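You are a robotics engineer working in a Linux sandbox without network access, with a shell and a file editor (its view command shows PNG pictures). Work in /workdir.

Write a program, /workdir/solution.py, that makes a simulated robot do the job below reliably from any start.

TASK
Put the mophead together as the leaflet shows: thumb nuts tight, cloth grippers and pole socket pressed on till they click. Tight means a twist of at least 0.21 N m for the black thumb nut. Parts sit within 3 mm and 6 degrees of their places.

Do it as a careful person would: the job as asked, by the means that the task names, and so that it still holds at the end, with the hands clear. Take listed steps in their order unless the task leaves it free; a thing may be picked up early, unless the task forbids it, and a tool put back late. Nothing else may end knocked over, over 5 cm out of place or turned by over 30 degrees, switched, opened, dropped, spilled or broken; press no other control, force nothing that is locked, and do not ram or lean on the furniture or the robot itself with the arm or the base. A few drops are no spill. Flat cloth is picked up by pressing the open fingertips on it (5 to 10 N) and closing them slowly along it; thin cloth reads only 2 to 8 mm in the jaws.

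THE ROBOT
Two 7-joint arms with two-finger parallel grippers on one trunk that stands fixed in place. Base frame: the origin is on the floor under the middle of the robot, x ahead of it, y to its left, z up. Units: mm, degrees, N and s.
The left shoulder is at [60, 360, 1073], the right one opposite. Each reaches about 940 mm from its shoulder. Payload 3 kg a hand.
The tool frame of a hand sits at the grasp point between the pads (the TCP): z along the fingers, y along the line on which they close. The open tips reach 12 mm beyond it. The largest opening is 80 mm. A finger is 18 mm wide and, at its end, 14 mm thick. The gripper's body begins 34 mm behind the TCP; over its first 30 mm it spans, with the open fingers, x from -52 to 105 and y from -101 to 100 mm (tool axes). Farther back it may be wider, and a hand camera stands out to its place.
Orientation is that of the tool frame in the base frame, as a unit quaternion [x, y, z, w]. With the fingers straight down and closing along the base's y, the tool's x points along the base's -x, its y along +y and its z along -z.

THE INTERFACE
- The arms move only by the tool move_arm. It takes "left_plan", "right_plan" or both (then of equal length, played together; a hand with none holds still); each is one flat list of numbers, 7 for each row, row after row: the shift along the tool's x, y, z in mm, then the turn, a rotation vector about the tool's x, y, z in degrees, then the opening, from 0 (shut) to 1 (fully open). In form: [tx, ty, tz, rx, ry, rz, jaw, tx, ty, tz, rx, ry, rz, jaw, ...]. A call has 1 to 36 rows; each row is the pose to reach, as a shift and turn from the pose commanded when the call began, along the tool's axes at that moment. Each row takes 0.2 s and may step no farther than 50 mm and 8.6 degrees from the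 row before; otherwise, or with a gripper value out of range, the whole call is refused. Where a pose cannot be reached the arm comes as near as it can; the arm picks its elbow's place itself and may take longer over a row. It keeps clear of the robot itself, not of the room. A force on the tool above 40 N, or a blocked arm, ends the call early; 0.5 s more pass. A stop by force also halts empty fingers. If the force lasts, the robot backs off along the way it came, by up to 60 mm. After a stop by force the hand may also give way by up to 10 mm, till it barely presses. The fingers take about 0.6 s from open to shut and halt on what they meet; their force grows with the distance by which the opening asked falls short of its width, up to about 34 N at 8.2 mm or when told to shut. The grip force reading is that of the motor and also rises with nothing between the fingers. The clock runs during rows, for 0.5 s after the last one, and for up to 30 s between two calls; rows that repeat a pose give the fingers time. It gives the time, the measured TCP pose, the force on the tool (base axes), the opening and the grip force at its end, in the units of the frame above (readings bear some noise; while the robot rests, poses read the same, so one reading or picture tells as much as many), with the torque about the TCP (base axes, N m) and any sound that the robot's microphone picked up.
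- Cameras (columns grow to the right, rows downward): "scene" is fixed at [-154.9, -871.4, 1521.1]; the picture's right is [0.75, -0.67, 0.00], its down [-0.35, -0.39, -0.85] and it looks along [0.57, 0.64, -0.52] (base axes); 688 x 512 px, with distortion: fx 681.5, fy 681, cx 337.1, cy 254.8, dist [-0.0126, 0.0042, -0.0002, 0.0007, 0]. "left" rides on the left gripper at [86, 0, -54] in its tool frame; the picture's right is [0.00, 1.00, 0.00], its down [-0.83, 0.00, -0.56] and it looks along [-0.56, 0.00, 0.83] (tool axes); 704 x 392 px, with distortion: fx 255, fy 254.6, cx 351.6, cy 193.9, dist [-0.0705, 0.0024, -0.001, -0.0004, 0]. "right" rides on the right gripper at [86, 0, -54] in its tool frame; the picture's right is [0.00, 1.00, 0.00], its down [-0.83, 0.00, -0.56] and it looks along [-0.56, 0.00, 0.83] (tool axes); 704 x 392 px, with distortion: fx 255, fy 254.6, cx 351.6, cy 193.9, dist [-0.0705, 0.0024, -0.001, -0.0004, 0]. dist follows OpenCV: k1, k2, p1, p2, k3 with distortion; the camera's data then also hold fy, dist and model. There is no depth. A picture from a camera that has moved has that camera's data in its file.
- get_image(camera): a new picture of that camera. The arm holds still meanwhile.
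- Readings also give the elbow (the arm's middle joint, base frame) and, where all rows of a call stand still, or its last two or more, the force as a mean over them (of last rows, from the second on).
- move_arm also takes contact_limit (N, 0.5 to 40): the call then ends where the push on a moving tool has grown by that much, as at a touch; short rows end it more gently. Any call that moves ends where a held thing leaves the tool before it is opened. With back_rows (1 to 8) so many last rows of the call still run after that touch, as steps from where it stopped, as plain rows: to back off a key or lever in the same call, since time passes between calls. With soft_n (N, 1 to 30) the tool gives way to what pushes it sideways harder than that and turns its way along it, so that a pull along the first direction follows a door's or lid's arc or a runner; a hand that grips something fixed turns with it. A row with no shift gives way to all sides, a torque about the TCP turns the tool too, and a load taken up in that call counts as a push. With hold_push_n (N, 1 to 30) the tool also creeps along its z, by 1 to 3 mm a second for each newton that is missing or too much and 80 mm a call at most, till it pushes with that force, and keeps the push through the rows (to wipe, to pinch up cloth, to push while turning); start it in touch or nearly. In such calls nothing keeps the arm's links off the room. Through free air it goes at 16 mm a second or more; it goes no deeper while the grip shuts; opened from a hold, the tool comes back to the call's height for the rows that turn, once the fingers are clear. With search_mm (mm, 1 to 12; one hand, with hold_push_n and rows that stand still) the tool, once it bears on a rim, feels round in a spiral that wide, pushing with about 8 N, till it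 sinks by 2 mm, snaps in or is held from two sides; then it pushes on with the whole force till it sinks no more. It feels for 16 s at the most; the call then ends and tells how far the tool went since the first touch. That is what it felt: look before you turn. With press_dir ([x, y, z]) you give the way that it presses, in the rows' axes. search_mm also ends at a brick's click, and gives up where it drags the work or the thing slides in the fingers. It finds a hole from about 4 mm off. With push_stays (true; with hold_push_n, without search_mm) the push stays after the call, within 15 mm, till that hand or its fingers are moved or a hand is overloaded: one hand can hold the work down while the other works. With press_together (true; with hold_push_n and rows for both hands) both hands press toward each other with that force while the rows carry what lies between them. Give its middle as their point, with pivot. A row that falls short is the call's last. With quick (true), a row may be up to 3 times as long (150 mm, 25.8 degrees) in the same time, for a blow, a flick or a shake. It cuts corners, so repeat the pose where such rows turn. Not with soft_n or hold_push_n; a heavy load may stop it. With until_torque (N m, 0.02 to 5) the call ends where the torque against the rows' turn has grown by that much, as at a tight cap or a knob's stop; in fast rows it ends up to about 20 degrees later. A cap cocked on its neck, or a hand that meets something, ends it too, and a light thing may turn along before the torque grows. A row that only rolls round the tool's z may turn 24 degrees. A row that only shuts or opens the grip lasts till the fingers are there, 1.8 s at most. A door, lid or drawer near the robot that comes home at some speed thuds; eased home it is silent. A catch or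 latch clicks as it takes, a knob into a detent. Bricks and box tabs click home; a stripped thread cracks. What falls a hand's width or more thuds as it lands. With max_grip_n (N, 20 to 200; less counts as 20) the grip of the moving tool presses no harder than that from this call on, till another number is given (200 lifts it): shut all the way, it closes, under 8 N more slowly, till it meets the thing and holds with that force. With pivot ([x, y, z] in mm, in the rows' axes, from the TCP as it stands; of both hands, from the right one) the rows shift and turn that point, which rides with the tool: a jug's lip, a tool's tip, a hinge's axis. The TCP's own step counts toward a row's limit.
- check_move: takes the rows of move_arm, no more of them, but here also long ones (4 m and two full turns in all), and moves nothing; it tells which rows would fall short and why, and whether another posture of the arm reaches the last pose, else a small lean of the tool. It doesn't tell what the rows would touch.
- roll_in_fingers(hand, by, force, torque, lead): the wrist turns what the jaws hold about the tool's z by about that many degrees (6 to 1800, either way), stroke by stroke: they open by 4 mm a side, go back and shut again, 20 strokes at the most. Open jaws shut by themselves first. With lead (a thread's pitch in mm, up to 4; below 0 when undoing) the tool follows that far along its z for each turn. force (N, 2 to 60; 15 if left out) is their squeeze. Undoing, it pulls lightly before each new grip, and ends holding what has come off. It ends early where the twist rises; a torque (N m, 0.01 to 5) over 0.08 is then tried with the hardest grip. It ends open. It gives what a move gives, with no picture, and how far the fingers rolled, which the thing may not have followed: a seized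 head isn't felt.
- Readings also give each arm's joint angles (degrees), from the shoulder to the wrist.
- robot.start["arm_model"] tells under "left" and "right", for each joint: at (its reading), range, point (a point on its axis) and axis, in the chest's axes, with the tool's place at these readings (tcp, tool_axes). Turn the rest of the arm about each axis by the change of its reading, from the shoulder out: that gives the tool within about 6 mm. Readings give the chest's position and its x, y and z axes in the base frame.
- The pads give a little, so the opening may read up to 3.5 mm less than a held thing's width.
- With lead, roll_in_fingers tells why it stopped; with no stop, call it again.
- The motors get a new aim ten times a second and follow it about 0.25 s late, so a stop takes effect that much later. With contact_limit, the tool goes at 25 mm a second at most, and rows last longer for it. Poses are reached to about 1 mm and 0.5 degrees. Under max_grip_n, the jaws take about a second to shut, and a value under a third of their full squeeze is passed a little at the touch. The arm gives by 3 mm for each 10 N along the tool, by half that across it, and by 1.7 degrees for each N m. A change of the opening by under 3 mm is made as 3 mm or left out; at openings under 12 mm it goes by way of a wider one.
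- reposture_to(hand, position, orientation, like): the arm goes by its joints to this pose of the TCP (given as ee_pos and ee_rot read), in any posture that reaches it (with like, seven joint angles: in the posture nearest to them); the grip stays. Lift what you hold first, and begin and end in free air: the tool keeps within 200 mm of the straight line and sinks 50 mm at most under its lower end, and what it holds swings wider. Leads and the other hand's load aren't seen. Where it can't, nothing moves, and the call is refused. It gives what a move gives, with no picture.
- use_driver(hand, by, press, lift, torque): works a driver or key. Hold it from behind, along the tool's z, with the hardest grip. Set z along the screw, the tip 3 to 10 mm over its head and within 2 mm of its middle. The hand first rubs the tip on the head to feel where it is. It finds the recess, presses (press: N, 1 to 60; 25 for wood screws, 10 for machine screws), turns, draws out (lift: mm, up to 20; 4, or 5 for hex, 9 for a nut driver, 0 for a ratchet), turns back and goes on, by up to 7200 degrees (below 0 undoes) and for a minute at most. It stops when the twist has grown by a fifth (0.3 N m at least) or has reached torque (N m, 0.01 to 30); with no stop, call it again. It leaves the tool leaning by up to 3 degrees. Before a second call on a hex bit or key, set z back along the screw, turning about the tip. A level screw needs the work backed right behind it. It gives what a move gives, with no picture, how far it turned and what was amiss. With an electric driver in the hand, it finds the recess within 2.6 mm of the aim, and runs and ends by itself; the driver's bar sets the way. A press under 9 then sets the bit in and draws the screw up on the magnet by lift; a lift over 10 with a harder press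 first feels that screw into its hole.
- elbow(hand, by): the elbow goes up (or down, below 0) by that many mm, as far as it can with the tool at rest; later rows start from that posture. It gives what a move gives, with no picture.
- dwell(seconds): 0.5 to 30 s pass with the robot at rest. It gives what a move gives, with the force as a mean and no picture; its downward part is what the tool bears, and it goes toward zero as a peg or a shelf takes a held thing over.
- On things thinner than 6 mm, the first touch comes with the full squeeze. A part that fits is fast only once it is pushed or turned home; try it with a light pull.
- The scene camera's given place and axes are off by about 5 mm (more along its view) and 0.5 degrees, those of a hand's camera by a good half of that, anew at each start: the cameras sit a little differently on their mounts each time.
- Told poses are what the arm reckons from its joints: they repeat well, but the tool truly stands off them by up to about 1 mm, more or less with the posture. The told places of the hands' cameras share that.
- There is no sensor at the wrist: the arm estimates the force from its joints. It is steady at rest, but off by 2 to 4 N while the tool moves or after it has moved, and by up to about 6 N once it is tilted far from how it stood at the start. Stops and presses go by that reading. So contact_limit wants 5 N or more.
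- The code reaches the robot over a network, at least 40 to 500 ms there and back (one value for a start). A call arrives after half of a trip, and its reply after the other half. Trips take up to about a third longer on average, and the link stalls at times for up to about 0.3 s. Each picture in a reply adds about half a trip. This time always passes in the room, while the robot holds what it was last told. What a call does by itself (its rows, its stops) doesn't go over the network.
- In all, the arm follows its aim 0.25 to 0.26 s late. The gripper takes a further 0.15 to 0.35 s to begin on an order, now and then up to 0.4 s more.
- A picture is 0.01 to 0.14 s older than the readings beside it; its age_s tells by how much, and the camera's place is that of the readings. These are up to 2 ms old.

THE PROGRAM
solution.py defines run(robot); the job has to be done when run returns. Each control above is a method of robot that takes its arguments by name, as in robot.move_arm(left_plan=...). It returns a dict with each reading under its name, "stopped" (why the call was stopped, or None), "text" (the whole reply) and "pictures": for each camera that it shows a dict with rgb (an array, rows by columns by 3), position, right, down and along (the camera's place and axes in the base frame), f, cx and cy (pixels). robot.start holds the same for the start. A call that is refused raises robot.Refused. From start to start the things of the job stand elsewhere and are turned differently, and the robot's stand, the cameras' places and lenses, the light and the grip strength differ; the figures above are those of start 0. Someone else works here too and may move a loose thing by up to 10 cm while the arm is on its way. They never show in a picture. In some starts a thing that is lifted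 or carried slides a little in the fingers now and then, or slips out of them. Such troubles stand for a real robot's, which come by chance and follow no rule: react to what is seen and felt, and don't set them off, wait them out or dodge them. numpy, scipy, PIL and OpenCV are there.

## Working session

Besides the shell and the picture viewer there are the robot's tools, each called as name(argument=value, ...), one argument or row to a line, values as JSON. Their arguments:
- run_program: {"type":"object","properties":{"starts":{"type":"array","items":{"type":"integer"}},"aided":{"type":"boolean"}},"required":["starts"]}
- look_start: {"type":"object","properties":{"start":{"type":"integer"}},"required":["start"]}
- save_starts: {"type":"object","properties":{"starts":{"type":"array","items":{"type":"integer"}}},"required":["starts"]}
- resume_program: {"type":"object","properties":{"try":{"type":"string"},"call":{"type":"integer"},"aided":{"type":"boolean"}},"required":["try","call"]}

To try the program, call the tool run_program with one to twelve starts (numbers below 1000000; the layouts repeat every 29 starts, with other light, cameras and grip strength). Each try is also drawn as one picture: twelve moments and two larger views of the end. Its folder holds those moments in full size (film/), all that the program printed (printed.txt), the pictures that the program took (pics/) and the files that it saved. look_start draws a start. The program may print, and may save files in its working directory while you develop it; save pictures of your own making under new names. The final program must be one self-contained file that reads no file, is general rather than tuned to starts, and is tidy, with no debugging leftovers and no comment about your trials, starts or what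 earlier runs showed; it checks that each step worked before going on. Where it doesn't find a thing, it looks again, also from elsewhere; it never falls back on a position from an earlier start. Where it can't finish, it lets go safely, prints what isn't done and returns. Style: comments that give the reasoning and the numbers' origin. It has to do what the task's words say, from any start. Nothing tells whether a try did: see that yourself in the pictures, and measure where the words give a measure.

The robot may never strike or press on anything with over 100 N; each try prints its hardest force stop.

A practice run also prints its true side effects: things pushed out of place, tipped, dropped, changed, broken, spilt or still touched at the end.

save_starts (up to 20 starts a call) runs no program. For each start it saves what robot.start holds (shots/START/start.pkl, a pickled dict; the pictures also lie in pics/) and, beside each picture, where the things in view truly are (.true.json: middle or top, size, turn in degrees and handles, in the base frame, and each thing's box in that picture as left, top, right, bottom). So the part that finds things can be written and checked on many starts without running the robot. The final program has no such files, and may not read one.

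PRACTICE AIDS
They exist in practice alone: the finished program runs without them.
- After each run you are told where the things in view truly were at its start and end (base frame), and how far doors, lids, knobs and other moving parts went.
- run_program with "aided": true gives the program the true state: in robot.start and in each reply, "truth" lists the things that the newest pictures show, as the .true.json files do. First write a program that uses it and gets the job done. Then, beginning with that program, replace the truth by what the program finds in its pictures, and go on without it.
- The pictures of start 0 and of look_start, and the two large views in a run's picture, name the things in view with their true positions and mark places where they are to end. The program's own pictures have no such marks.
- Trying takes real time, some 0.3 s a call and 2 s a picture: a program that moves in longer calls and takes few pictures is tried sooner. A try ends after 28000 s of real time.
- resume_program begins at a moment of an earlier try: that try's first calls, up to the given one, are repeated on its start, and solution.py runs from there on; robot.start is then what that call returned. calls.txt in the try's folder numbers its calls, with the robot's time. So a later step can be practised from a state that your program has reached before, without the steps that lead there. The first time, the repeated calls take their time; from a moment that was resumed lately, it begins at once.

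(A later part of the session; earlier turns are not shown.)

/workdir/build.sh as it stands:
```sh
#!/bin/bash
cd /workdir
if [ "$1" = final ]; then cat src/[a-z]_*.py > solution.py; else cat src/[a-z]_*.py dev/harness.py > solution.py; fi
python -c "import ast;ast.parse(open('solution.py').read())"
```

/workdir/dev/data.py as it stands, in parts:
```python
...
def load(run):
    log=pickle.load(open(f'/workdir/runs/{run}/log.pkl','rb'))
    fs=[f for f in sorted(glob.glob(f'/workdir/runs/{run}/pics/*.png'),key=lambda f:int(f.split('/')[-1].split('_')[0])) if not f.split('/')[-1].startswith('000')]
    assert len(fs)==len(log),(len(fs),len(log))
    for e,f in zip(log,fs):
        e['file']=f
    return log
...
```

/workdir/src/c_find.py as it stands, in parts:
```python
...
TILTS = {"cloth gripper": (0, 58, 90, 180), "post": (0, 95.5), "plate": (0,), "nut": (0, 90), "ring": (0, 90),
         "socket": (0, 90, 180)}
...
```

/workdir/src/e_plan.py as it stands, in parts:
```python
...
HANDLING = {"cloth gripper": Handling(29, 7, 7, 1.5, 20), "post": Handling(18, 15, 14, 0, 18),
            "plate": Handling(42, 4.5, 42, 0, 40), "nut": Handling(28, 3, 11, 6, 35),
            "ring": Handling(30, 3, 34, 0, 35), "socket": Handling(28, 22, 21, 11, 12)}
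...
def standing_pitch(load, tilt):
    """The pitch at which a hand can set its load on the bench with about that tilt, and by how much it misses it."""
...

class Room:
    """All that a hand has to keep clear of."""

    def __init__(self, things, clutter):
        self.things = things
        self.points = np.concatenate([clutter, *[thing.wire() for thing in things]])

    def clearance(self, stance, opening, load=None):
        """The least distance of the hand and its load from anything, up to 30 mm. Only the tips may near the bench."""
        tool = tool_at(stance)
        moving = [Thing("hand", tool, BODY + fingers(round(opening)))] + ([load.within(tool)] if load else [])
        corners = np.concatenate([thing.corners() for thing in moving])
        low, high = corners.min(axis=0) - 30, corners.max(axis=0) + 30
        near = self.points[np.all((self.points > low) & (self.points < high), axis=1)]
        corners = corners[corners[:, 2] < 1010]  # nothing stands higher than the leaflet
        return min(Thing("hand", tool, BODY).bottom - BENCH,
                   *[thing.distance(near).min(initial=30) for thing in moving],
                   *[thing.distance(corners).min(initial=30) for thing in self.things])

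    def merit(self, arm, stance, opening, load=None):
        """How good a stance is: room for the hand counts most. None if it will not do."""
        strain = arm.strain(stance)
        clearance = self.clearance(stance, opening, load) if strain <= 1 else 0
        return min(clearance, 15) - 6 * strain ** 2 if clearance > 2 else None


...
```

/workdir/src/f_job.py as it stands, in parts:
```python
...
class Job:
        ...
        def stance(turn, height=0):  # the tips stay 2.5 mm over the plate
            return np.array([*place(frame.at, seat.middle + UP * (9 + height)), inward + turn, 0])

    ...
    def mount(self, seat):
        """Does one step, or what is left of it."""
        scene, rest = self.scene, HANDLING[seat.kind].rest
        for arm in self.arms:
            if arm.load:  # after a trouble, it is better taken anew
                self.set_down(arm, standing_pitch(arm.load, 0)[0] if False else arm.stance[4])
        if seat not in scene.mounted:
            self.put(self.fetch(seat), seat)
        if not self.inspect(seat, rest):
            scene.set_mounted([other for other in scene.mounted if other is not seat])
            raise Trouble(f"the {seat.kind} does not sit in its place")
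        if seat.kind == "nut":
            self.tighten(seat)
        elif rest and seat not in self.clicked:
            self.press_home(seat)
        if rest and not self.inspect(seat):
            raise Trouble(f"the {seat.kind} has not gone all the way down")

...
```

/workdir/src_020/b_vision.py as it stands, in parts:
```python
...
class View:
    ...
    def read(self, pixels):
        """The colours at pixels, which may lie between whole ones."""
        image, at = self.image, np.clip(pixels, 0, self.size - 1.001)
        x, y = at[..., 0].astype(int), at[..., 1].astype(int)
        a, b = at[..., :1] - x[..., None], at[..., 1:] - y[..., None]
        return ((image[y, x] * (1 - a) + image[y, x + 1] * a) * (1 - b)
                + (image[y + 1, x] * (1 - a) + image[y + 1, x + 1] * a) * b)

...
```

```bash
cd /workdir && cat src/b_vision.py src/c_find.py
```

```text
# ---------------------------------------------------------------------------
# Seeing: a shape is drawn into a picture and its pose is fitted to the edges there
# ---------------------------------------------------------------------------

def told_pose(picture):
    """A camera's pose as the robot tells it; its axes are the picture's right, down and along."""
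    axes = np.array([picture["right"], picture["down"], picture["along"]], float).T
    return pose(picture["position"], Rotation.from_matrix(axes).as_matrix())


class Camera:
    """A hand's camera: where it is said to sit on the tool, and how far it truly sits off that."""

    def __init__(self, picture, tool):
        self.seat = np.linalg.inv(tool) @ told_pose(picture)
        self.error = np.eye(4)


class View:
    """One picture of a hand's camera, with its colours taken relative to the bench's."""

    def __init__(self, picture, camera, opening, load=None):
        self.camera, self.told = camera, told_pose(picture)
        self.tool = self.told @ np.linalg.inv(camera.seat)
        self.hand = Thing("hand", self.tool, PALM[:1] + fingers(round(opening, 1)))
        self.lens = np.array([[picture["f"], 0, picture["cx"]],
                              [0, picture.get("fy", picture["f"]), picture["cy"]], [0, 0, 1]], float)
        self.dist = np.array(picture.get("dist", np.zeros(5)), float)
        rgb = cv2.GaussianBlur(np.asarray(picture["rgb"], np.float32), (0, 0), 0.8)  # against the grain
        self.size = np.array(rgb.shape[1::-1])
        rgb /= self.bench_colour(rgb, [load.within(self.tool)] if load else [])
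        self.image = np.dstack([rgb.mean(axis=2), 2.5 * (rgb[..., 2] - rgb[..., 0])])

    @property
    def at(self):
        return self.told @ self.camera.error

    @property
    def eye(self):
        return self.at[:3, 3]

    def bench_colour(self, rgb, held):
        """The bench is the largest bright area in front of the robot; the exposure follows the view."""
        pixels = np.mgrid[4:self.size[0]:8, 4:self.size[1]:8].reshape(2, -1).T
        rays = self.rays(pixels)
        spots = self.onto(rays, BENCH)
        free = self.draw(rays, held)[1] < 0
        ahead = free & (rays[:, 2] < 0) & (np.abs(spots[:, 0] - 520) < 220) & (np.abs(spots[:, 1] - 50) < 330)
        chosen = pixels[ahead if ahead.sum() > 150 else free]
        colours = rgb[chosen[:, 1], chosen[:, 0]]
        light = colours[:, :2].sum(axis=1)
        return np.median(colours[light > 0.75 * np.percentile(light, 85)], axis=0)

    def project(self, points, at=None):
        """The pixels of points; those behind the camera or far out of its field land off the picture."""
        q = place(np.linalg.inv(self.at if at is None else at), points)
        depth = np.maximum(q[..., 2], np.hypot(q[..., 0], q[..., 1]) / 2.2 + 1e-6)
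        x, y = q[..., 0] / depth, q[..., 1] / depth
        k1, k2, p1, p2, k3 = self.dist
        r = x * x + y * y
        scale = 1 + r * (k1 + r * (k2 + r * k3))
        bent = np.stack([x * scale + 2 * p1 * x * y + p2 * (r + 2 * x * x),
                         y * scale + 2 * p2 * x * y + p1 * (r + 2 * y * y)], axis=-1)
        return bent * np.diag(self.lens)[:2] + self.lens[:2, 2]

    def rays(self, pixels):
        flat = cv2.undistortPointsIter(np.array(pixels, float).reshape(-1, 1, 2), self.lens, self.dist,
                                       None, None, (cv2.TERM_CRITERIA_COUNT, 20, 0)).reshape(-1, 2)
        rays = np.c_[flat, np.ones(len(flat))] @ self.at[:3, :3].T
        return rays / np.linalg.norm(rays, axis=1, keepdims=True)

    def onto(self, rays, height):
        """Where rays meet a level plane."""
        return self.eye + rays * ((height - self.eye[2]) / np.minimum(rays[:, 2:], -1e-3))

    def inside(self, pixels, margin=3):
        return np.all((pixels >= margin) & (pixels <= self.size - 1 - margin), axis=-1)

    def read(self, pixels):
        """The colours at pixels, which may lie between whole ones."""
        image, at = self.image, np.clip(pixels, 0, self.size - 1.001)
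        x, y = at[..., 0].astype(int), at[..., 1].astype(int)
        a, b = at[..., :1] - x[..., None], at[..., 1:] - y[..., None]
        return ((image[y, x] * (1 - a) + image[y, x + 1] * a) * (1 - b)
                + (image[y + 1, x] * (1 - a) + image[y + 1, x + 1] * a) * b)

    def draw(self, rays, things, bare=False):
        """The colour that each ray ought to show, and the number of the solid it meets (-1: the bench)."""
        colours, solid_met = np.tile(BENCH_COLOUR, (len(rays), 1)), np.full(len(rays), -1)
        nearest, number = np.full(len(rays), np.inf), 0
        for thing in things if bare else [*things, self.hand]:
            eye, own_rays = place(np.linalg.inv(thing.at), self.eye), rays @ thing.at[:3, :3]
            for solid in thing.solids:
                met, length, normals = solid.hit(eye, own_rays)
                front = length < nearest[met]
                met = met[front]
                light = 0.65 + 0.35 * np.clip(normals[front] @ thing.at[2, :3], 0, 1)  # lit from above
                colours[met], solid_met[met], nearest[met] = light[:, None] * solid.colour, number, length[front]
                number += 1
        return colours, solid_met


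class Edges:
    """The edges that a thing ought to show in a view, each with the step in colour across it."""

    def __init__(self, view, thing, others, bare=False):
        eye = place(np.linalg.inv(thing.at), view.eye)
        spacing = 2.5 * np.linalg.norm(eye) / view.lens[0, 0]  # a point every 2.5 px
        pieces = [solid.seen_edges(eye, spacing) for solid in thing.solids]
        owner = np.concatenate([np.full(len(piece[0]), i) for i, piece in enumerate(pieces)])
        points, ways = (np.concatenate(column) for column in zip(*pieces))
        pixels = view.project(place(thing.at, points))
        along = view.project(place(thing.at, points + 0.1 * ways)) - pixels
        across = along[:, ::-1] * (1, -1) / (np.linalg.norm(along, axis=1, keepdims=True) + 1e-9)
        # Two pixels to either side: nearer edges than that run together in the blur.
        colours, solid = view.draw(view.rays(np.r_[pixels - 2 * across, pixels + 2 * across]), [thing, *others], bare)
        before, after = np.split(colours, 2)
        step = np.nan_to_num(after - before)
        contrast = np.linalg.norm(step, axis=1)
        keep = (solid.reshape(2, -1) == owner).any(axis=0) & (contrast > 0.25) & (view.inside(pixels, 5) | bare)
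        self.view, self.points, self.pixels, self.across = view, points[keep], pixels[keep], across[keep]
        self.owner = owner[keep]
        self.step = step[keep] / contrast[keep, None] ** 2
        self.trust = np.minimum(contrast[keep] / 0.7, 1)

    def strength(self, pixels, pick=slice(None)):
        """How much of its expected step each edge shows at pixels (one row of them to an edge)."""
        across = self.across[pick, None]
        change = self.view.read(pixels + across) - self.view.read(pixels - across)
        return np.sum(change * self.step[pick, None], axis=-1) / 0.5  # 2 px hold half of a blurred step

    def best_shift(self, radius):
        """The shift in the picture, within so many pixels, at which most edges are met; and their share."""
        pick = slice(None, None, len(self.points) // 90 + 1)
        shifts = np.mgrid[-radius:radius + 0.1:1.5, -radius:radius + 0.1:1.5].reshape(2, -1).T
        met = np.clip(self.strength(self.pixels[pick, None] + shifts, pick), -0.3, 0.6).mean(axis=0) / 0.6
        return shifts[met.argmax()], met.max()

    def match(self, reach, shift=0.0):
        """Looks across each edge for its step: the pixels where it lies, and a weight (0: not found)."""
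        offsets = np.arange(-reach - 0.5, reach + 0.6, 0.5)
        start = self.pixels + shift
        profile = self.strength(start[:, None] + offsets[:, None] * self.across[:, None])
        left, middle, right = profile[:, :-2], profile[:, 1:-1], profile[:, 2:]
        peak = (middle >= left) & (middle > right) & (middle > 0.25)
        merit = np.where(peak, np.minimum(middle, 1) * (1 - 0.5 * (offsets[1:-1] / reach) ** 2), 0)
        best = np.arange(len(start)), merit.argmax(axis=1)
        bend = np.minimum(left[best] - 2 * middle[best] + right[best], -1e-6)
        offset = offsets[1:-1][best[1]] + np.clip(0.25 * (left[best] - right[best]) / bend, -0.25, 0.25)
        weight = np.where(peak[best], np.minimum(middle[best], 1) * self.trust, 0)
        return start + offset[:, None] * self.across, weight


def fit(views, thing, others, play, axes=np.eye(3), search=0, calibrate=False):
    """Moves a thing to where its edges are seen. Gives the share of its edges found, and their number.

    play is how far the thing may lie from its present pose: mm along and degrees about the given axes.
    With calibrate, the mounting error of the views' camera is found too (a few mm, under half a degree).
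    """
    camera, start, start_error = views[0].camera, thing.at, views[0].camera.error
    spread = np.r_[play, [3, 3, 5, 0.3, 0.3, 0.3] if calibrate else np.zeros(6)]
    free = np.flatnonzero(spread)

    def poses(units):
        change = np.zeros(12)
        change[free] = units * spread[free]
        return (pose(start[:3, 3] + axes @ change[:3], spin(axes @ change[3:6]) @ start[:3, :3]),
                start_error @ pose(change[6:9], spin(change[9:])))

    def misses(units):
        at, error = poses(units)
        return np.concatenate([np.sum((e.view.project(place(at, e.points), e.view.told @ error) - pixels)
                                      * e.across, axis=1) for e, (pixels, _) in zip(edges, found)])

    units = np.zeros(len(free))
    for stage, reach in enumerate((4, 3, 2, 1.5)):
        edges = [e for e in (Edges(view, thing, others) for view in views) if len(e.points) >= 8]
        if not edges:
            return 0.0, 0
        found = [e.match(reach, e.best_shift(search)[0] if search and stage == 0 else 0.0) for e in edges]
        weight = np.concatenate([w for _, w in found])
        for turn in range(4):
            miss = misses(units)
            slopes = np.array([misses(units + 1e-3 * unit) - miss for unit in np.eye(len(free))]) / 1e-3
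            # Edges are good to about 0.3 px, but neighbours err alike, so each counts as 1 px.
            firm = weight if stage == turn == 0 else weight / (1 + (miss * 3 / reach) ** 2)
            if len(free):
                units = units - np.linalg.solve((slopes * firm) @ slopes.T + np.eye(len(free)),
                                                (slopes * firm) @ miss + units)
        thing.at, camera.error = poses(units)
    trust = np.concatenate([e.trust for e in edges])
    return float(trust[(weight > 0) & (np.abs(misses(units)) < 1.2)].sum() / trust.sum()), len(trust)


# ---------------------------------------------------------------------------
# Finding: the parts, the leaflet and whatever else stands about
# ---------------------------------------------------------------------------

UPRIGHT, LYING = np.eye(3), spin((0, 90, 0))
# How each kind lies on the bench: its turn, the height of its origin, and the yaws to try.
RESTS = {
    "frame": [(UPRIGHT, 0, range(0, 180, 5))],
    "cloth gripper": [(UPRIGHT, 8, [0])],
    "post": [(UPRIGHT, 28, range(0, 180, 15))],
    "plate": [(UPRIGHT, 16, range(0, 180, 6))],  # on its wooden rest, which is 12 mm high
    "nut": [(UPRIGHT, 6, [0])],
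    "ring": [(UPRIGHT, 6, [0])],
    "socket": [(LYING, 14, range(0, 180, 12)), (UPRIGHT, 35, [0])],
}
# The tilts at which each kind can come to rest, from its shape.
TILTS = {"cloth gripper": (0, 58, 90, 180), "post": (0, 95.5), "plate": (0,), "nut": (0, 90), "ring": (0, 90),
         "socket": (0, 90, 180)}
MAIN_COLOUR = {"frame": BLUE, "cloth gripper": WHITE, "post": BLACK, "plate": WHITE, "nut": BLACK,
               "ring": YELLOW, "socket": BLUE}
WORKSPACE = ((200, 880), (-460, 560))  # x and y of the bench that the two hands can reach


def likeness(colours, colour):
    """1 where colours are this colour in some light, falling to 0 at 0.3 from it."""
    colour = np.array(colour)
    light = np.clip(colours @ colour / (colour @ colour), 0.6, 1.25)
    return np.clip(1 - np.linalg.norm(colours - light[..., None] * colour, axis=-1) / 0.3, 0, 1)


def hidden(view, things):
    """A mask of the picture: what the hand and these things cover, with a rim of about 4 px."""
    grid = np.mgrid[0:view.size[1]:3, 0:view.size[0]:3][::-1]
    met = view.draw(view.rays(grid.reshape(2, -1).T + 1), things)[1].reshape(grid.shape[1:]) >= 0
    met = cv2.dilate(met.astype(np.uint8), np.ones((3, 3), np.uint8))
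    return met.repeat(3, axis=0).repeat(3, axis=1)[:view.size[1], :view.size[0]] > 0


def look_up(view, image, points, outside=0):
    """An image's values where points appear in the view."""
    pixels = view.project(points)
    x, y = np.moveaxis(np.clip(pixels.round().astype(int), 0, view.size - 1), -1, 0)
    return np.where(view.inside(pixels), image[y, x], outside)


def level_grid(area, step, height):
    x, y = np.meshgrid(np.arange(*area[0], step), np.arange(*area[1], step), indexing="ij")
    return np.dstack([x, y, np.full(x.shape, float(height))])


def blobs(view, kind, rest, mask, area):
    """Poses at which a patch of the kind's colour and outline stands out from what is around it."""
    turned, height, yaws = rest
    grid = level_grid(area, 2, BENCH + height + 10 * (kind == "frame"))
    seen = look_up(view, likeness(view.image, MAIN_COLOUR[kind]) * ~mask, grid).astype(np.float32)
    responses = []
    for yaw in yaws:
        outline = Thing(kind, pose(rotation=spin(UP * yaw) @ turned)).corners()[:, 1::-1] / 2
        half = int(np.abs(outline).max()) + 5
        inner = cv2.fillConvexPoly(np.zeros((2 * half + 1,) * 2, np.float32),
                                   cv2.convexHull((outline + half).round().astype(np.int32)), 1)
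        rim = cv2.dilate(inner, np.ones((7, 7), np.uint8)) - inner
        responses.append(cv2.filter2D(seen, -1, inner / inner.sum() - rim / rim.sum()))
    best, which = np.max(responses, axis=0), np.argmax(responses, axis=0)
    found = []
    while best.max() > 0.2 and len(found) < 8:
        cell = np.unravel_index(best.argmax(), best.shape)
        found.append(pose((*grid[cell][:2], BENCH + height), spin(UP * yaws[which[cell]]) @ turned))
        best[np.linalg.norm(grid - grid[cell], axis=2) < 1.5 * half + 8] = 0
    return found


def colour_share(view, thing, others):
    """The share of a thing's picture that has its main colour."""
    pixels = view.project(thing.corners())
    low, high = pixels.min(axis=0), pixels.max(axis=0)
    pixels = low + np.mgrid[0:1:24j, 0:1:24j].reshape(2, -1).T * (high - low)
    pixels = pixels[view.inside(pixels)]
    if not len(pixels):
        return 0.0
    main = [i for i, solid in enumerate(thing.solids) if tuple(solid.colour) == MAIN_COLOUR[thing.kind]]
    own = np.isin(view.draw(view.rays(pixels), [thing, *others])[1], main)
    return float(np.mean(likeness(view.read(pixels[own]), MAIN_COLOUR[thing.kind]) > 0.3)) if own.any() else 0.0


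def star_depth(view, thing):
    """How much darker the middle of a cloth gripper's top is than its rim, where the star's rays end."""
    circle = np.array([(np.cos(a), np.sin(a), 0) for a in np.radians(np.arange(0, 360, 15))])
    middle, rim = (view.read(view.project(place(thing.at, circle * r + UP * 8)))[:, 0] for r in (1, 9))
    return 1 - middle.mean() / np.percentile(rim, 75)


def level_play(thing, shift, yaw):
    """The play of a thing that rests on something level; a round one that stands has no yaw to find."""
    has_yaw = thing.kind in ("frame", "post", "plate") or thing.leans
    return [shift, shift, 0, 0, 0, yaw * has_yaw]


def find(view, kind, others, area=WORKSPACE, solids=None):
    """The things of a kind that a view shows within an area, the surest first, each with its score."""
    mask = hidden(view, others)
    found = []
    for rest in RESTS[kind]:
        for at in blobs(view, kind, rest, mask, area):
            scale = view.lens[0, 0] / np.linalg.norm(at[:3, 3] - view.eye)  # px to the mm
            # A standing post leans away in the picture, which hides its yaw from the blob search.
            tall = rest[1] > 20
            guesses = [Thing(kind, pose(at[:3, 3], spin(UP * yaw) @ rest[0])) for yaw in rest[2]] if tall \
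                else [Thing(kind, at, solids)]
            search = (22 if tall else 6) * scale
            edges = [Edges(view, guess, others) for guess in guesses]
            thing = guesses[np.argmax([e.best_shift(search)[1] if len(e.points) > 15 else -1 for e in edges])]
            share, count = fit([view], thing, others, level_play(thing, 15, 10), search=search)
            whole = len(Edges(view, thing, [], bare=True).points)
            score = share * min(colour_share(view, thing, others) / 0.7, 1) * min(count / (0.7 * whole + 1), 1)
            if kind == "cloth gripper" and star_depth(view, thing) < 0.08:
                score = 0
            found.append((score, thing))
    return sorted(found, key=lambda item: -item[0])


def bore_radius(view, socket):
    """The radius of the socket's bore at the end that faces the camera: there its dark gives way to the wall."""
    to_eye = view.eye - socket.middle
    end = socket.middle + 35 * socket.axis * np.sign(socket.axis @ to_eye)
    across = np.cross(socket.axis, to_eye) / np.linalg.norm(np.cross(socket.axis, to_eye))
    radii = np.arange(7.5, 13, 0.1)
    # To the sides, where an error in the socket's place along its axis changes nothing.
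    ways = np.array([spin(socket.axis * angle) @ across for angle in (-16, -8, 0, 8, 16)])
    profiles = [view.read(view.project(end + radii[:, None, None] * side * ways)).sum(axis=2).mean(axis=1)
                for side in (-1, 1)]
    return np.mean([radii[4:-4][np.argmax(profile[8:] - profile[:-8])] for profile in profiles])


LEAFLET_LEAN = 36.0  # from upright, measured in pictures


def leaflet_at(foot, yaw):
    """The leaflet as a wedge with no ends, whose sloping face rises from a point of its foot."""
    back = 265 * np.tan(np.radians(LEAFLET_LEAN))
    wedge = [(x, y, z) for y in (-330, 330) for x, z in ((0, 0), (back, 265), (back + 20, 0))]
    return Thing("leaflet", pose(foot, spin(UP * yaw)), [Solid(wedge, (1.0, 0.14))])


def find_leaflet(views, frame, things):
    """The leaflet stands behind the frame. Its print lines up in all views only on its true plane."""
    prints = []
    for view in views:
        light = view.image[..., 0]
        detail = cv2.GaussianBlur(light, (0, 0), 1.5) - cv2.GaussianBlur(light, (0, 0), 6)
        prints.append(np.where(hidden(view, things), np.nan, detail))
    face = level_grid(((10, 120), (-170, 170)), 5, 0).reshape(-1, 3) @ spin((0, LEAFLET_LEAN - 90, 0)).T

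    def agreement(x, yaw):
        points = place(pose((x, frame.middle[1], BENCH), spin(UP * yaw)), face)
        seen = np.array([look_up(view, image, points, np.nan) for view, image in zip(views, prints)])
        count, seen = np.isfinite(seen).sum(axis=0), np.nan_to_num(seen)
        power = np.sum(seen ** 2, axis=0)
        return np.sum(seen.sum(axis=0) ** 2 - power) / (np.sum(power * np.maximum(count - 1, 0)) + 1)

    x, yaw = max(itertools.product(frame.middle[0] + np.arange(60, 330, 4), range(-9, 10, 3)),
                 key=lambda guess: agreement(*guess))
    x, yaw = max(itertools.product(x + np.arange(-4, 5), yaw + np.arange(-3, 4)),
                 key=lambda guess: agreement(*guess))
    return leaflet_at((x, frame.middle[1], BENCH), yaw), agreement(x, yaw)


def bare_bench(view):
    """A mask of the picture: the bench itself, which is smooth, bright and of no hue, and the tape on it."""
    light, hue = np.moveaxis(cv2.GaussianBlur(view.image, (0, 0), 1.0), -1, 0)
    slope = cv2.blur(np.hypot(*np.gradient(light)), (3, 3))
    bare = (light > 0.6) & (np.abs(hue) < 0.11) & (slope < 0.016)
    tape = cv2.dilate(((light > 0.62) & (hue < -0.6)).astype(np.uint8), np.ones((11, 11), np.uint8))
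    return cv2.morphologyEx(tape | bare, cv2.MORPH_OPEN, np.ones((7, 7), np.uint8)) > 0


def find_clutter(views, things, leaflet):
    """Points that other things on the bench fill: the views do not see past them to the bare bench.

    Gives these points, and the corners of the bench as far as it was seen.
    """
    # Each pixel votes: -1 for empty, 1 for filled, 0 where the hand or a known thing is in the way.
    ballots = [np.where(hidden(view, things), 0, np.where(bare_bench(view), -1, 1)) for view in views]

    def votes(points):
        cast = np.array([look_up(view, ballot, points) for view, ballot in zip(views, ballots)])
        return np.sum(cast > 0, axis=0), np.sum(cast < 0, axis=0)

    ground = level_grid(WORKSPACE, 5, BENCH)
    before_leaflet = leaflet.distance(ground + UP) > 12
    filled, empty = votes(ground)
    _, patch = cv2.connectedComponents(((empty > filled) & before_leaflet).astype(np.uint8))
    bare = ground[patch == 1 + np.bincount(patch.ravel())[1:].argmax()][:, :2]
    bench = cv2.convexHull(np.r_[bare, bare + (100, 0)].astype(np.float32))  # it goes on under what stands at the back
    standing = (inset(bench, ground) > 8) & before_leaflet & (filled >= 2)
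    for thing in things:
        standing &= thing.distance(ground + UP * 8) > 12
    points = []
    for height in (4, 16, 28, 40, 52, 66, 82, 100, 120):
        filled, empty = votes(ground + UP * height)
        standing &= filled >= 2 * empty
        standing = cv2.morphologyEx(standing.astype(np.uint8), cv2.MORPH_OPEN, np.ones((3, 3), np.uint8)) > 0
        points.append(ground[standing] + UP * (height + 8))  # up to the next layer, about
    return np.concatenate(points), bench


def inset(outline, points):
    """How far points lie inside an outline on the bench."""
    spots = np.reshape(points, (-1, 3))[:, :2]
    return np.reshape([cv2.pointPolygonTest(outline, tuple(spot), True) for spot in spots], np.shape(points)[:-1])
```

```bash
cd /workdir && cat dev/harness.py && cat dev/r.py && cat dev/calls.py dev/show.py && ls runs | tail -20
```

```text
# ===== development harness =====
import pickle, time, traceback
np.set_printoptions(precision=1, suppress=True, linewidth=220)
LOG = dict(looks=[], fits=[], calls=[])
DEV = dict(calls=0, truth=[], time=0, job=None)
NOTES = []
NAMES = {'mop frame': 'frame', 'swivel post': 'post', 'keeper plate': 'plate', 'yellow marker ring': 'ring',
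         'pole socket': 'socket', 'black thumb nut': 'nut', 'cloth gripper': 'cloth gripper'}


def fmt(v):
    if isinstance(v, (float, np.floating)): return f"{v:.2f}"
    return str(v)


def note(tag, **kw):
    NOTES.append(f"[{DEV['calls']} t={DEV['time']:.0f}] {tag} " + " ".join(f"{k}={fmt(v)}" for k, v in kw.items()))


_print = print
def print(*a, **k):
    note('PRINT', text=a)
    _print(f"[{DEV['calls']}]", *a, **k)


class Proxy:
    def __init__(self, robot):
        self._r, self.start, self.Refused = robot, robot.start, robot.Refused

    def __getattr__(self, name):
        f = getattr(self._r, name)

        def call(**kw):
            DEV['calls'] += 1
            r = f(**kw)
            DEV['time'] = r.get('time', DEV['time'])
            if name == 'get_image': DEV['truth'] = r.get('truth', [])
            by = [k for k, _ in itertools.groupby(x.name for x in traceback.extract_stack()[:-1] if x.name not in ('order', 'run', '<module>', 'wrapper', 'look', '<genexpr>', 'move', '_run_code'))][-4:]
            hand = kw.get('camera') or ('left' if 'left_plan' in kw else 'right')
            LOG['calls'].append(dict(n=DEV['calls'], name=name, by=by, hand=hand, opts={k: v for k, v in kw.items() if 'plan' not in k},
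                                     r={k: v for k, v in r.items() if k not in ('pictures', 'truth', 'text')},
                                     text=[l for l in r['text'].split('\n') if not l.startswith(('time', 'left', 'right', 'chest'))]))
            heard = [l for l in r['text'].split('\n') if l.startswith('heard')]
            if heard: note('sound', heard=heard, by=by)
            if r.get('stopped') and 'as was asked' not in r['stopped'] and 'amount asked' not in r['stopped']:
                note('stopped', why=r['stopped'][:150], by=by)
            if name == 'move_arm' and ({'lower', 'push', 'bear_down'} & set(by)):
                arm = DEV['job'].arms[HANDS.index(hand)]
                z = r[hand + '_ee_pos'][2]
                if arm.load: z = arm.load.within(pose(r[hand + '_ee_pos'], Rotation.from_quat(r[hand + '_ee_rot']).as_matrix())).middle[2]
                note('touch', by=by[-3:], hand=hand, z=z, force=r[hand + '_ft_force'], stopped=bool(r['stopped']), w=r[hand + '_width'],
                     went=[l[-22:] for l in r['text'].split('\n') if 'first touch' in l])
            return r
        return call


def dump(t):
    return None if t is None else (t.kind, t.at.copy())


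_look = Arm.look
def look(self):
    v = _look(self)
    sc = DEV['job'].scene
    v.number = len(LOG['looks'])
    v.truth = DEV['truth']
    LOG['looks'].append(dict(call=DEV['calls'], hand=self.name, width=self.width, tool=self.tool, seat=self.camera.seat,
                             error=self.camera.error.copy(), load=dump(self.load), truth=DEV['truth'],
                             things=[dump(t) for t in sc.things()], mounted=[dump(t) for t in sc.mounted],
                             by=[f.name for f in traceback.extract_stack()[-4:-1]]))
    return v
Arm.look = look

_fit = fit
def fit(views, thing, others, play, *a, **kw):
    before = thing.at.copy()
    share, count = _fit(views, thing, others, play, *a, **kw)
    by = traceback.extract_stack()[-2].name
    if by not in ('find',):
        v = views[-1]
        T = [t for t in v.truth if NAMES.get(t['name']) == thing.kind]
        t = min(T, key=lambda t: gap(t['centre'], thing.middle)) if T else None
        LOG['fits'].append(dict(by=by, look=v.number, kind=thing.kind, before=before, at=thing.at.copy(), share=share,
                                count=count, truth=t, tool=v.tool))
        err = thing.middle - t['centre'] + UP * 24 * (thing.kind == 'frame') if t else None
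        note(by, kind=thing.kind, look=v.number, share=share, n=count, at=thing.middle, moved=thing.middle - before[:3, 3], err=err)
    return share, count

_bore = bore_radius
def bore_radius(view, socket):
    r = _bore(view, socket)
    note('bore', r=r)
    return r

_take = Job.take
def take(self, g):
    note('PLAN', kind=g.part.kind, tilt=g.part.tilt, hand=g.arm.name, grasp=g.stance, width=g.width, next=g.next, clearance=self.scene.room(g.part).clearance(g.stance, min(g.width + 12, 80)))
    return _take(self, g)
Job.take = take

_move = Arm.move
def move(self, to, *a, **kw):
    y = self.stance[3]
    r = _move(self, to, *a, **kw)
    if 'until_torque' in kw:
        nut = None
        if AIDED:
            self.look()
            nut = min([t for t in DEV['truth'] if t['name'] == 'black thumb nut'], key=lambda t: gap(t['centre'], self.stance))['yaw']
        note('torque', swept=y - self.stance[3], of=y - to[3], nut=nut)
    return r
Arm.move = move

AIDED = False
def run(robot):
    global AIDED
    AIDED = 'truth' in robot.start
    job = DEV['job'] = Job(Proxy(robot))
    t0 = time.process_time()
    try:
        job.run()
    except Exception:
        note('CRASH', text=traceback.format_exc())
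        _print(traceback.format_exc()[-500:])
    _print('END calls', DEV['calls'], 'time', DEV['time'], 'cpu', round(time.process_time() - t0), 'looks', len(LOG['looks']))
    pickle.dump(LOG, open('log.pkl', 'wb'))
    open('notes.txt', 'w').write('\n'.join(NOTES) + '\n')
exec(open('/workdir/dev/t.py').read())
class Cam: pass
def runlog(run):
    run=sorted(glob.glob(f'/workdir/runs/*{run}'))[-1]
    L=pickle.load(open(run+'/log.pkl','rb'))
    fs=[f for f in sorted(glob.glob(run+'/pics/*.png'),key=lambda f:int(f.split('/')[-1].split('_')[0])) if not f.split('/')[-1].startswith('000')]
    fs=fs[len(fs)-len(L['looks']):]
    for e,f in zip(L['looks'],fs): e['file']=f
    L['run']=run
    return L
def getview(L,i):
    e=L['looks'][i];c=Cam();c.seat=e['seat'];c.error=e['error'].copy()
    later=[x for x in L['looks'][i:] if x['hand']==e['hand'] and not np.allclose(x['error'],np.eye(4))]
    if np.allclose(c.error,np.eye(4)) and later: c.error=later[0]['error'].copy()
    load=Thing(*e['load']) if e['load'] else None
    v=View(picture(e['file']),c,e['width'],load)
    sc=Scene();sc.mounted=[Thing(*m) for m in e['mounted']]
    T=[]
    for k,at in e['things']:
        if k=='leaflet': T.append(leaflet_at(at[:3,3],heading(at[:3,0])))
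        elif k=='frame': T.append(Thing(k,at.copy(),sc.frame_solids()))
        else: T.append(Thing(k,at.copy()))
    v.things,v.load,v.e=T,load,e
    v.fits=[f for f in L['fits'] if f['look']==i]
    return v
def fitted(v):
    return [Thing(f['kind'],f['at'],v.things[0].solids if f['kind']=='frame' else None) for f in v.fits if f['by']!='find_parts']
def label(im,s):
    cv2.putText(im,str(s),(3,14),0,.5,(0,255,255),1);return im
class FakeRobot:
    def __init__(s,start): s.start=pickle.load(open(f'/workdir/shots/{start%29}/start.pkl','rb'))
def replay_survey(run,start,idx=range(13),n=5):
    L=runlog(run);V=[getview(L,i) for i in idx]
    job=Job(FakeRobot(start));sc=job.scene
    fr=[f for f in L['fits'] if f['by']=='calibrate'][-1];sc.frame=Thing('frame',fr['at'].copy())
    sc.leaflet,_=find_leaflet(V,sc.frame,[sc.frame])
    job.find_parts(V[:n])
    sc.clutter,sc.outline=find_clutter(V,sc.things(sc.leaflet),sc.leaflet)
    return job,V,L
def topview(job,L=None,S=.9):
    sc=job.scene
    im=np.full((int(720*S),int(1060*S),3),40,np.uint8)
    P=lambda p:(int((580-p[1])*S),int((900-p[0])*S))
    cv2.polylines(im,[np.array([P(p) for p in sc.outline[:,0]])],True,(120,120,120))
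    for p in sc.clutter[np.argsort(sc.clutter[:,2])]:
        h=(p[2]-740)/130;cv2.circle(im,P(p),3,(int(255*(1-h)),int(255*(1-abs(2*h-1))),int(255*h)),-1)
    for t in sc.things():
        c=t.corners();c=c[c[:,2]<870] if t.kind=='leaflet' else c
        cv2.polylines(im,[cv2.convexHull(np.array([P(p) for p in c]))],True,(255,255,255))
    if L:
        for t in {(t['name'],tuple(t['centre'])):t for e in L['looks'][:13] for t in e['truth']}.values():
            if t['name'] not in NAMES: cv2.circle(im,P(t['centre']),4,(255,0,255),-1);cv2.putText(im,t['name'][:12],P(t['centre']),0,.4,(255,255,255))
    return im
import pickle,sys,glob,numpy as np
from scipy.spatial.transform import Rotation
np.set_printoptions(precision=1,suppress=True,linewidth=220)
run=sorted(glob.glob(f'/workdir/runs/*{sys.argv[1]}'))[-1]
L=pickle.load(open(run+'/log.pkl','rb'))
a,b=int(sys.argv[2]),int(sys.argv[3])
for c in L['calls']:
    if a<=c['n']<=b:
        r,h=c['r'],c['hand']
        if h+'_ee_pos' not in r: print(c['n'],c['name'],str(r)[:330]);continue
        R=Rotation.from_quat(r[h+'_ee_rot']).as_matrix();yaw=np.degrees(np.arctan2(R[1,1],R[0,1]))-90
        ah,_,up=Rotation.from_euler('z',-yaw,degrees=True).as_matrix()@R[:,2]
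        print(c['n'],'/'.join(c['by'][-3:]),h[0],np.array(r[h+'_ee_pos']),f"yaw {yaw:.0f} p {np.degrees(np.arctan2(ah,-up)):.0f}",'F',np.array(r[h+'_ft_force']),'w',r[h+'_width'],
              *([np.array(r[h+'_joint angles']).round().astype(int)] if 'j' in sys.argv[4:] else []),*([' '.join(c['text'])[:260]] if 't' in sys.argv[4:] else []),*[v for k,v in r.items() if 'out of reach' in k])
exec(open('/workdir/dev/r.py').read())
L=runlog(sys.argv[1]);mode=sys.argv[2]
ims=[]
for i in map(int,sys.argv[3:]):
    v=getview(L,i);T=fitted(v)
    if mode=='hand': im=overlay(v,T,scale=3,crop=(287,225,417,345),hand=True)
    elif mode=='mid': im=overlay(v,T,scale=2,crop=(232,130,472,370))
    else: im=overlay(v,T,scale=1)
    ims.append(label(im,i))
sheet(ims,{'hand':4,'mid':3}.get(mode,2))
016_start4
016_start5
016_start6
016_start7
016_start8
016_start9
017_start0
018_start0
019_start1
019_start2
019_start3
019_start4
019_start5
019_start6
020_start1
020_start2
020_start3
020_start4
020_start5
020_start6
```

```bash
cd /workdir && python - <<'E'
import re
p='src/e_plan.py';s=open(p).read()
s=s.replace('''class Room:
    """All that a hand''','''def resting_pitch(load):
    """The pitch at which a hand sets its load down upright or, failing that, nearest to another of its rests."""
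    choices = [standing_pitch(load, tilt) for tilt in TILTS[load.kind]]
    return choices[0][0] if choices[0][1] <= HANDLING[load.kind].lean else min(choices, key=lambda item: item[1])[0]


class Room:
    """All that a hand''')
open(p,'w').write(s)
p='src/f_job.py';s=open(p).read()
s=s.replace("standing_pitch(arm.load, 0)[0] if False else arm.stance[4]","resting_pitch(arm.load)")
open(p,'w').write(s)
E
./build.sh && python -c "import solution"
```

```text
(no output)
```

run_program(
  starts=[2,4,5],
  aided=true,
)

```text
start 2: the program ran to its end; ended at 362 s after 142 calls; force stops 0; side effects: none; picture: runs/021_start2/film.png
truly, at the start (base frame, mm): mop frame middle [524.0, 119.0, 764.0], turned -93.0 degrees; swivel post middle [527.0, 361.0, 768.0], turned 91.0 degrees; keeper plate middle [410.0, 102.0, 756.0], turned -96.0 degrees; yellow marker ring middle [364.0, -59.0, 746.0], turned -105.0 degrees; pole socket middle [333.0, 36.0, 754.0], turned -101.0 degrees; black thumb nut middle [399.0, 269.0, 746.0], turned -119.0 degrees; black thumb nut middle [330.0, -112.0, 746.0], turned 120.0 degrees; cloth gripper middle [343.0, 197.0, 748.0], turned 39.0 degrees; cloth gripper middle [648.0, 243.0, 748.0], turned -67.0 degrees; cloth gripper middle [578.0, 350.0, 748.0], turned 28.0 degrees; cloth gripper middle [510.0, -75.0, 748.0], turned 133.0 degrees; mophead leaflet middle [802.0, 82.0, 873.0], turned -91.0 degrees; new filter middle [600.0, 440.0, 770.0], turned -90.0 degrees; vacuum motor unit middle [680.0, 550.0, 808.0], turned -90.0 degrees; scrap tray middle [710.0, 405.0, 755.0], turned -90.0 degrees; crevice nozzle middle [830.0, 370.0, 762.0], turned -90.0 degrees
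truly, at the end (base frame, mm): mop frame middle [523.0, 119.0, 764.0], turned -93.0 degrees; swivel post middle [527.0, 361.0, 768.0], turned 91.0 degrees; keeper plate middle [410.0, 102.0, 756.0], turned -96.0 degrees; yellow marker ring middle [364.0, -59.0, 746.0], turned -105.0 degrees; pole socket middle [333.0, 36.0, 754.0], turned -101.0 degrees; black thumb nut middle [399.0, 269.0, 746.0], turned -119.0 degrees; black thumb nut middle [330.0, -112.0, 746.0], turned 120.0 degrees; cloth gripper middle [343.0, 197.0, 748.0], turned 39.0 degrees; cloth gripper middle [648.0, 243.0, 748.0], turned -67.0 degrees; cloth gripper middle [578.0, 350.0, 748.0], turned 28.0 degrees; cloth gripper middle [543.0, 15.0, 757.0], turned 130.0 degrees; new filter middle [600.0, 440.0, 770.0], turned -90.0 degrees; vacuum motor unit middle [680.0, 550.0, 808.0], turned -90.0 degrees; dosing cup middle [605.0, 745.0, 768.0], turned -90.0 degrees; scrap tray middle [710.0, 405.0, 755.0], turned -90.0 degrees
[55] Looking again: the cloth gripper does not click.
[72] Looking again: the cloth gripper does not click.
[89] Looking again: the cloth gripper does not click.
[106] Looking again: the cloth gripper does not click.
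[123] Looking again: the cloth gripper does not click.
[140] Looking again: the cloth gripper does not click.
[142] Not done: cloth gripper, cloth gripper, cloth gripper, cloth gripper, post, plate, nut, nut, ring, socket
END calls 142 time 362.3 cpu 103 looks 53

start 4: the program ran to its end; ended at 367 s after 141 calls; force stops 0; side effects: none; picture: runs/021_start4/film.png
truly, at the start (base frame, mm): mop frame middle [558.0, 35.0, 764.0], turned 97.0 degrees; swivel post middle [331.0, 240.0, 768.0], turned 94.0 degrees; keeper plate middle [400.0, 38.0, 756.0], turned -88.0 degrees; yellow marker ring middle [409.0, -97.0, 746.0], turned 11.0 degrees; pole socket middle [573.0, -158.0, 754.0], turned -79.0 degrees; black thumb nut middle [430.0, 256.0, 746.0], turned 126.0 degrees; black thumb nut middle [337.0, -91.0, 746.0], turned -9.0 degrees; cloth gripper middle [430.0, 356.0, 748.0], turned 26.0 degrees; cloth gripper middle [629.0, 230.0, 748.0], turned -143.0 degrees; cloth gripper middle [529.0, 214.0, 748.0], turned 120.0 degrees; cloth gripper middle [328.0, -1.0, 748.0], turned -124.0 degrees; new filter middle [600.0, 390.0, 770.0], turned -90.0 degrees; mophead leaflet middle [778.0, 30.0, 873.0], turned -90.0 degrees; wooden rest middle [400.0, 38.0, 746.0], turned -88.0 degrees; scrap tray middle [710.0, 355.0, 755.0], turned -90.0 degrees; vacuum motor unit middle [680.0, 500.0, 808.0], turned -90.0 degrees
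truly, at the end (base frame, mm): mop frame middle [558.0, 34.0, 764.0], turned 97.0 degrees; swivel post middle [331.0, 240.0, 768.0], turned 94.0 degrees; keeper plate middle [400.0, 38.0, 756.0], turned -88.0 degrees; yellow marker ring middle [409.0, -97.0, 746.0], turned 11.0 degrees; pole socket middle [573.0, -158.0, 754.0], turned -79.0 degrees; black thumb nut middle [430.0, 256.0, 746.0], turned 126.0 degrees; black thumb nut middle [337.0, -91.0, 746.0], turned -9.0 degrees; cloth gripper middle [430.0, 356.0, 748.0], turned 26.0 degrees; cloth gripper middle [629.0, 230.0, 748.0], turned -143.0 degrees; cloth gripper middle [529.0, 214.0, 748.0], turned 120.0 degrees; cloth gripper middle [596.0, -65.0, 757.0], turned -147.0 degrees; new filter middle [600.0, 390.0, 770.0], turned -90.0 degrees; vacuum motor unit middle [680.0, 500.0, 808.0], turned -90.0 degrees; dosing cup middle [605.0, 695.0, 768.0], turned -90.0 degrees; clogged filter middle [750.0, 590.0, 770.0], turned -90.0 degrees
[54] Looking again: the cloth gripper does not click.
[71] Looking again: the cloth gripper does not click.
[88] Looking again: the cloth gripper does not click.
[105] Looking again: the cloth gripper does not click.
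[122] Looking again: the cloth gripper does not click.
[139] Looking again: the cloth gripper does not click.
[141] Not done: cloth gripper, cloth gripper, cloth gripper, cloth gripper, post, plate, nut, nut, ring, socket
END calls 141 time 366.9 cpu 104 looks 53

start 5: the program ran to its end; ended at 472 s after 233 calls; force stops 0; side effects: none; picture: runs/021_start5/film.png
truly, at the start (base frame, mm): mop frame middle [530.0, -65.0, 764.0], turned -84.0 degrees; swivel post middle [528.0, 208.0, 768.0], turned -44.0 degrees; keeper plate middle [416.0, -119.0, 756.0], turned -98.0 degrees; yellow marker ring middle [331.0, -115.0, 746.0], turned -34.0 degrees; pole socket middle [458.0, -301.0, 754.0], turned -153.0 degrees; black thumb nut middle [427.0, 5.0, 746.0], turned 104.0 degrees; black thumb nut middle [334.0, 32.0, 746.0], turned 6.0 degrees; cloth gripper middle [591.0, 116.0, 748.0], turned -18.0 degrees; cloth gripper middle [395.0, 189.0, 748.0], turned 95.0 degrees; cloth gripper middle [631.0, 19.0, 748.0], turned 130.0 degrees; cloth gripper middle [337.0, -203.0, 748.0], turned -92.0 degrees; new filter middle [600.0, 240.0, 770.0], turned -90.0 degrees; scrap tray middle [710.0, 205.0, 755.0], turned -90.0 degrees; vacuum motor unit middle [680.0, 350.0, 808.0], turned -90.0 degrees; crevice nozzle middle [830.0, 170.0, 762.0], turned -90.0 degrees; foam sleeve middle [830.0, 240.0, 762.0], turned -90.0 degrees
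truly, at the end (base frame, mm): mop frame middle [529.0, -65.0, 764.0], turned -85.0 degrees; swivel post middle [528.0, 208.0, 768.0], turned -44.0 degrees; keeper plate middle [416.0, -119.0, 756.0], turned -98.0 degrees; yellow marker ring middle [331.0, -115.0, 746.0], turned -34.0 degrees; pole socket middle [458.0, -301.0, 754.0], turned -153.0 degrees; black thumb nut middle [427.0, 5.0, 746.0], turned 104.0 degrees; black thumb nut middle [334.0, 32.0, 746.0], turned 6.0 degrees; cloth gripper middle [591.0, 116.0, 748.0], turned -18.0 degrees; cloth gripper middle [395.0, 189.0, 748.0], turned 95.0 degrees; cloth gripper middle [565.0, -165.0, 757.0], turned -166.0 degrees; cloth gripper middle [337.0, -203.0, 748.0], turned -92.0 degrees; dosing cup middle [605.0, 545.0, 768.0], turned -90.0 degrees; vacuum motor unit middle [680.0, 350.0, 808.0], turned -90.0 degrees; new filter middle [600.0, 240.0, 770.0], turned -90.0 degrees; clogged filter middle [750.0, 440.0, 770.0], turned -90.0 degrees
[45] Looking again: the cloth gripper has slid in the jaws.
[77] Looking again: the cloth gripper has slid in the jaws.
[117] Looking again: the cloth gripper has slid in the jaws.
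[149] Looking again: the cloth gripper has slid in the jaws.
[184] Looking again: the cloth gripper has slid in the jaws.
[231] Looking again: the cloth gripper does not click.
[233] Not done: cloth gripper, cloth gripper, cloth gripper, cloth gripper, post, plate, nut, nut, ring, socket
END calls 233 time 471.7 cpu 116 looks 60
```

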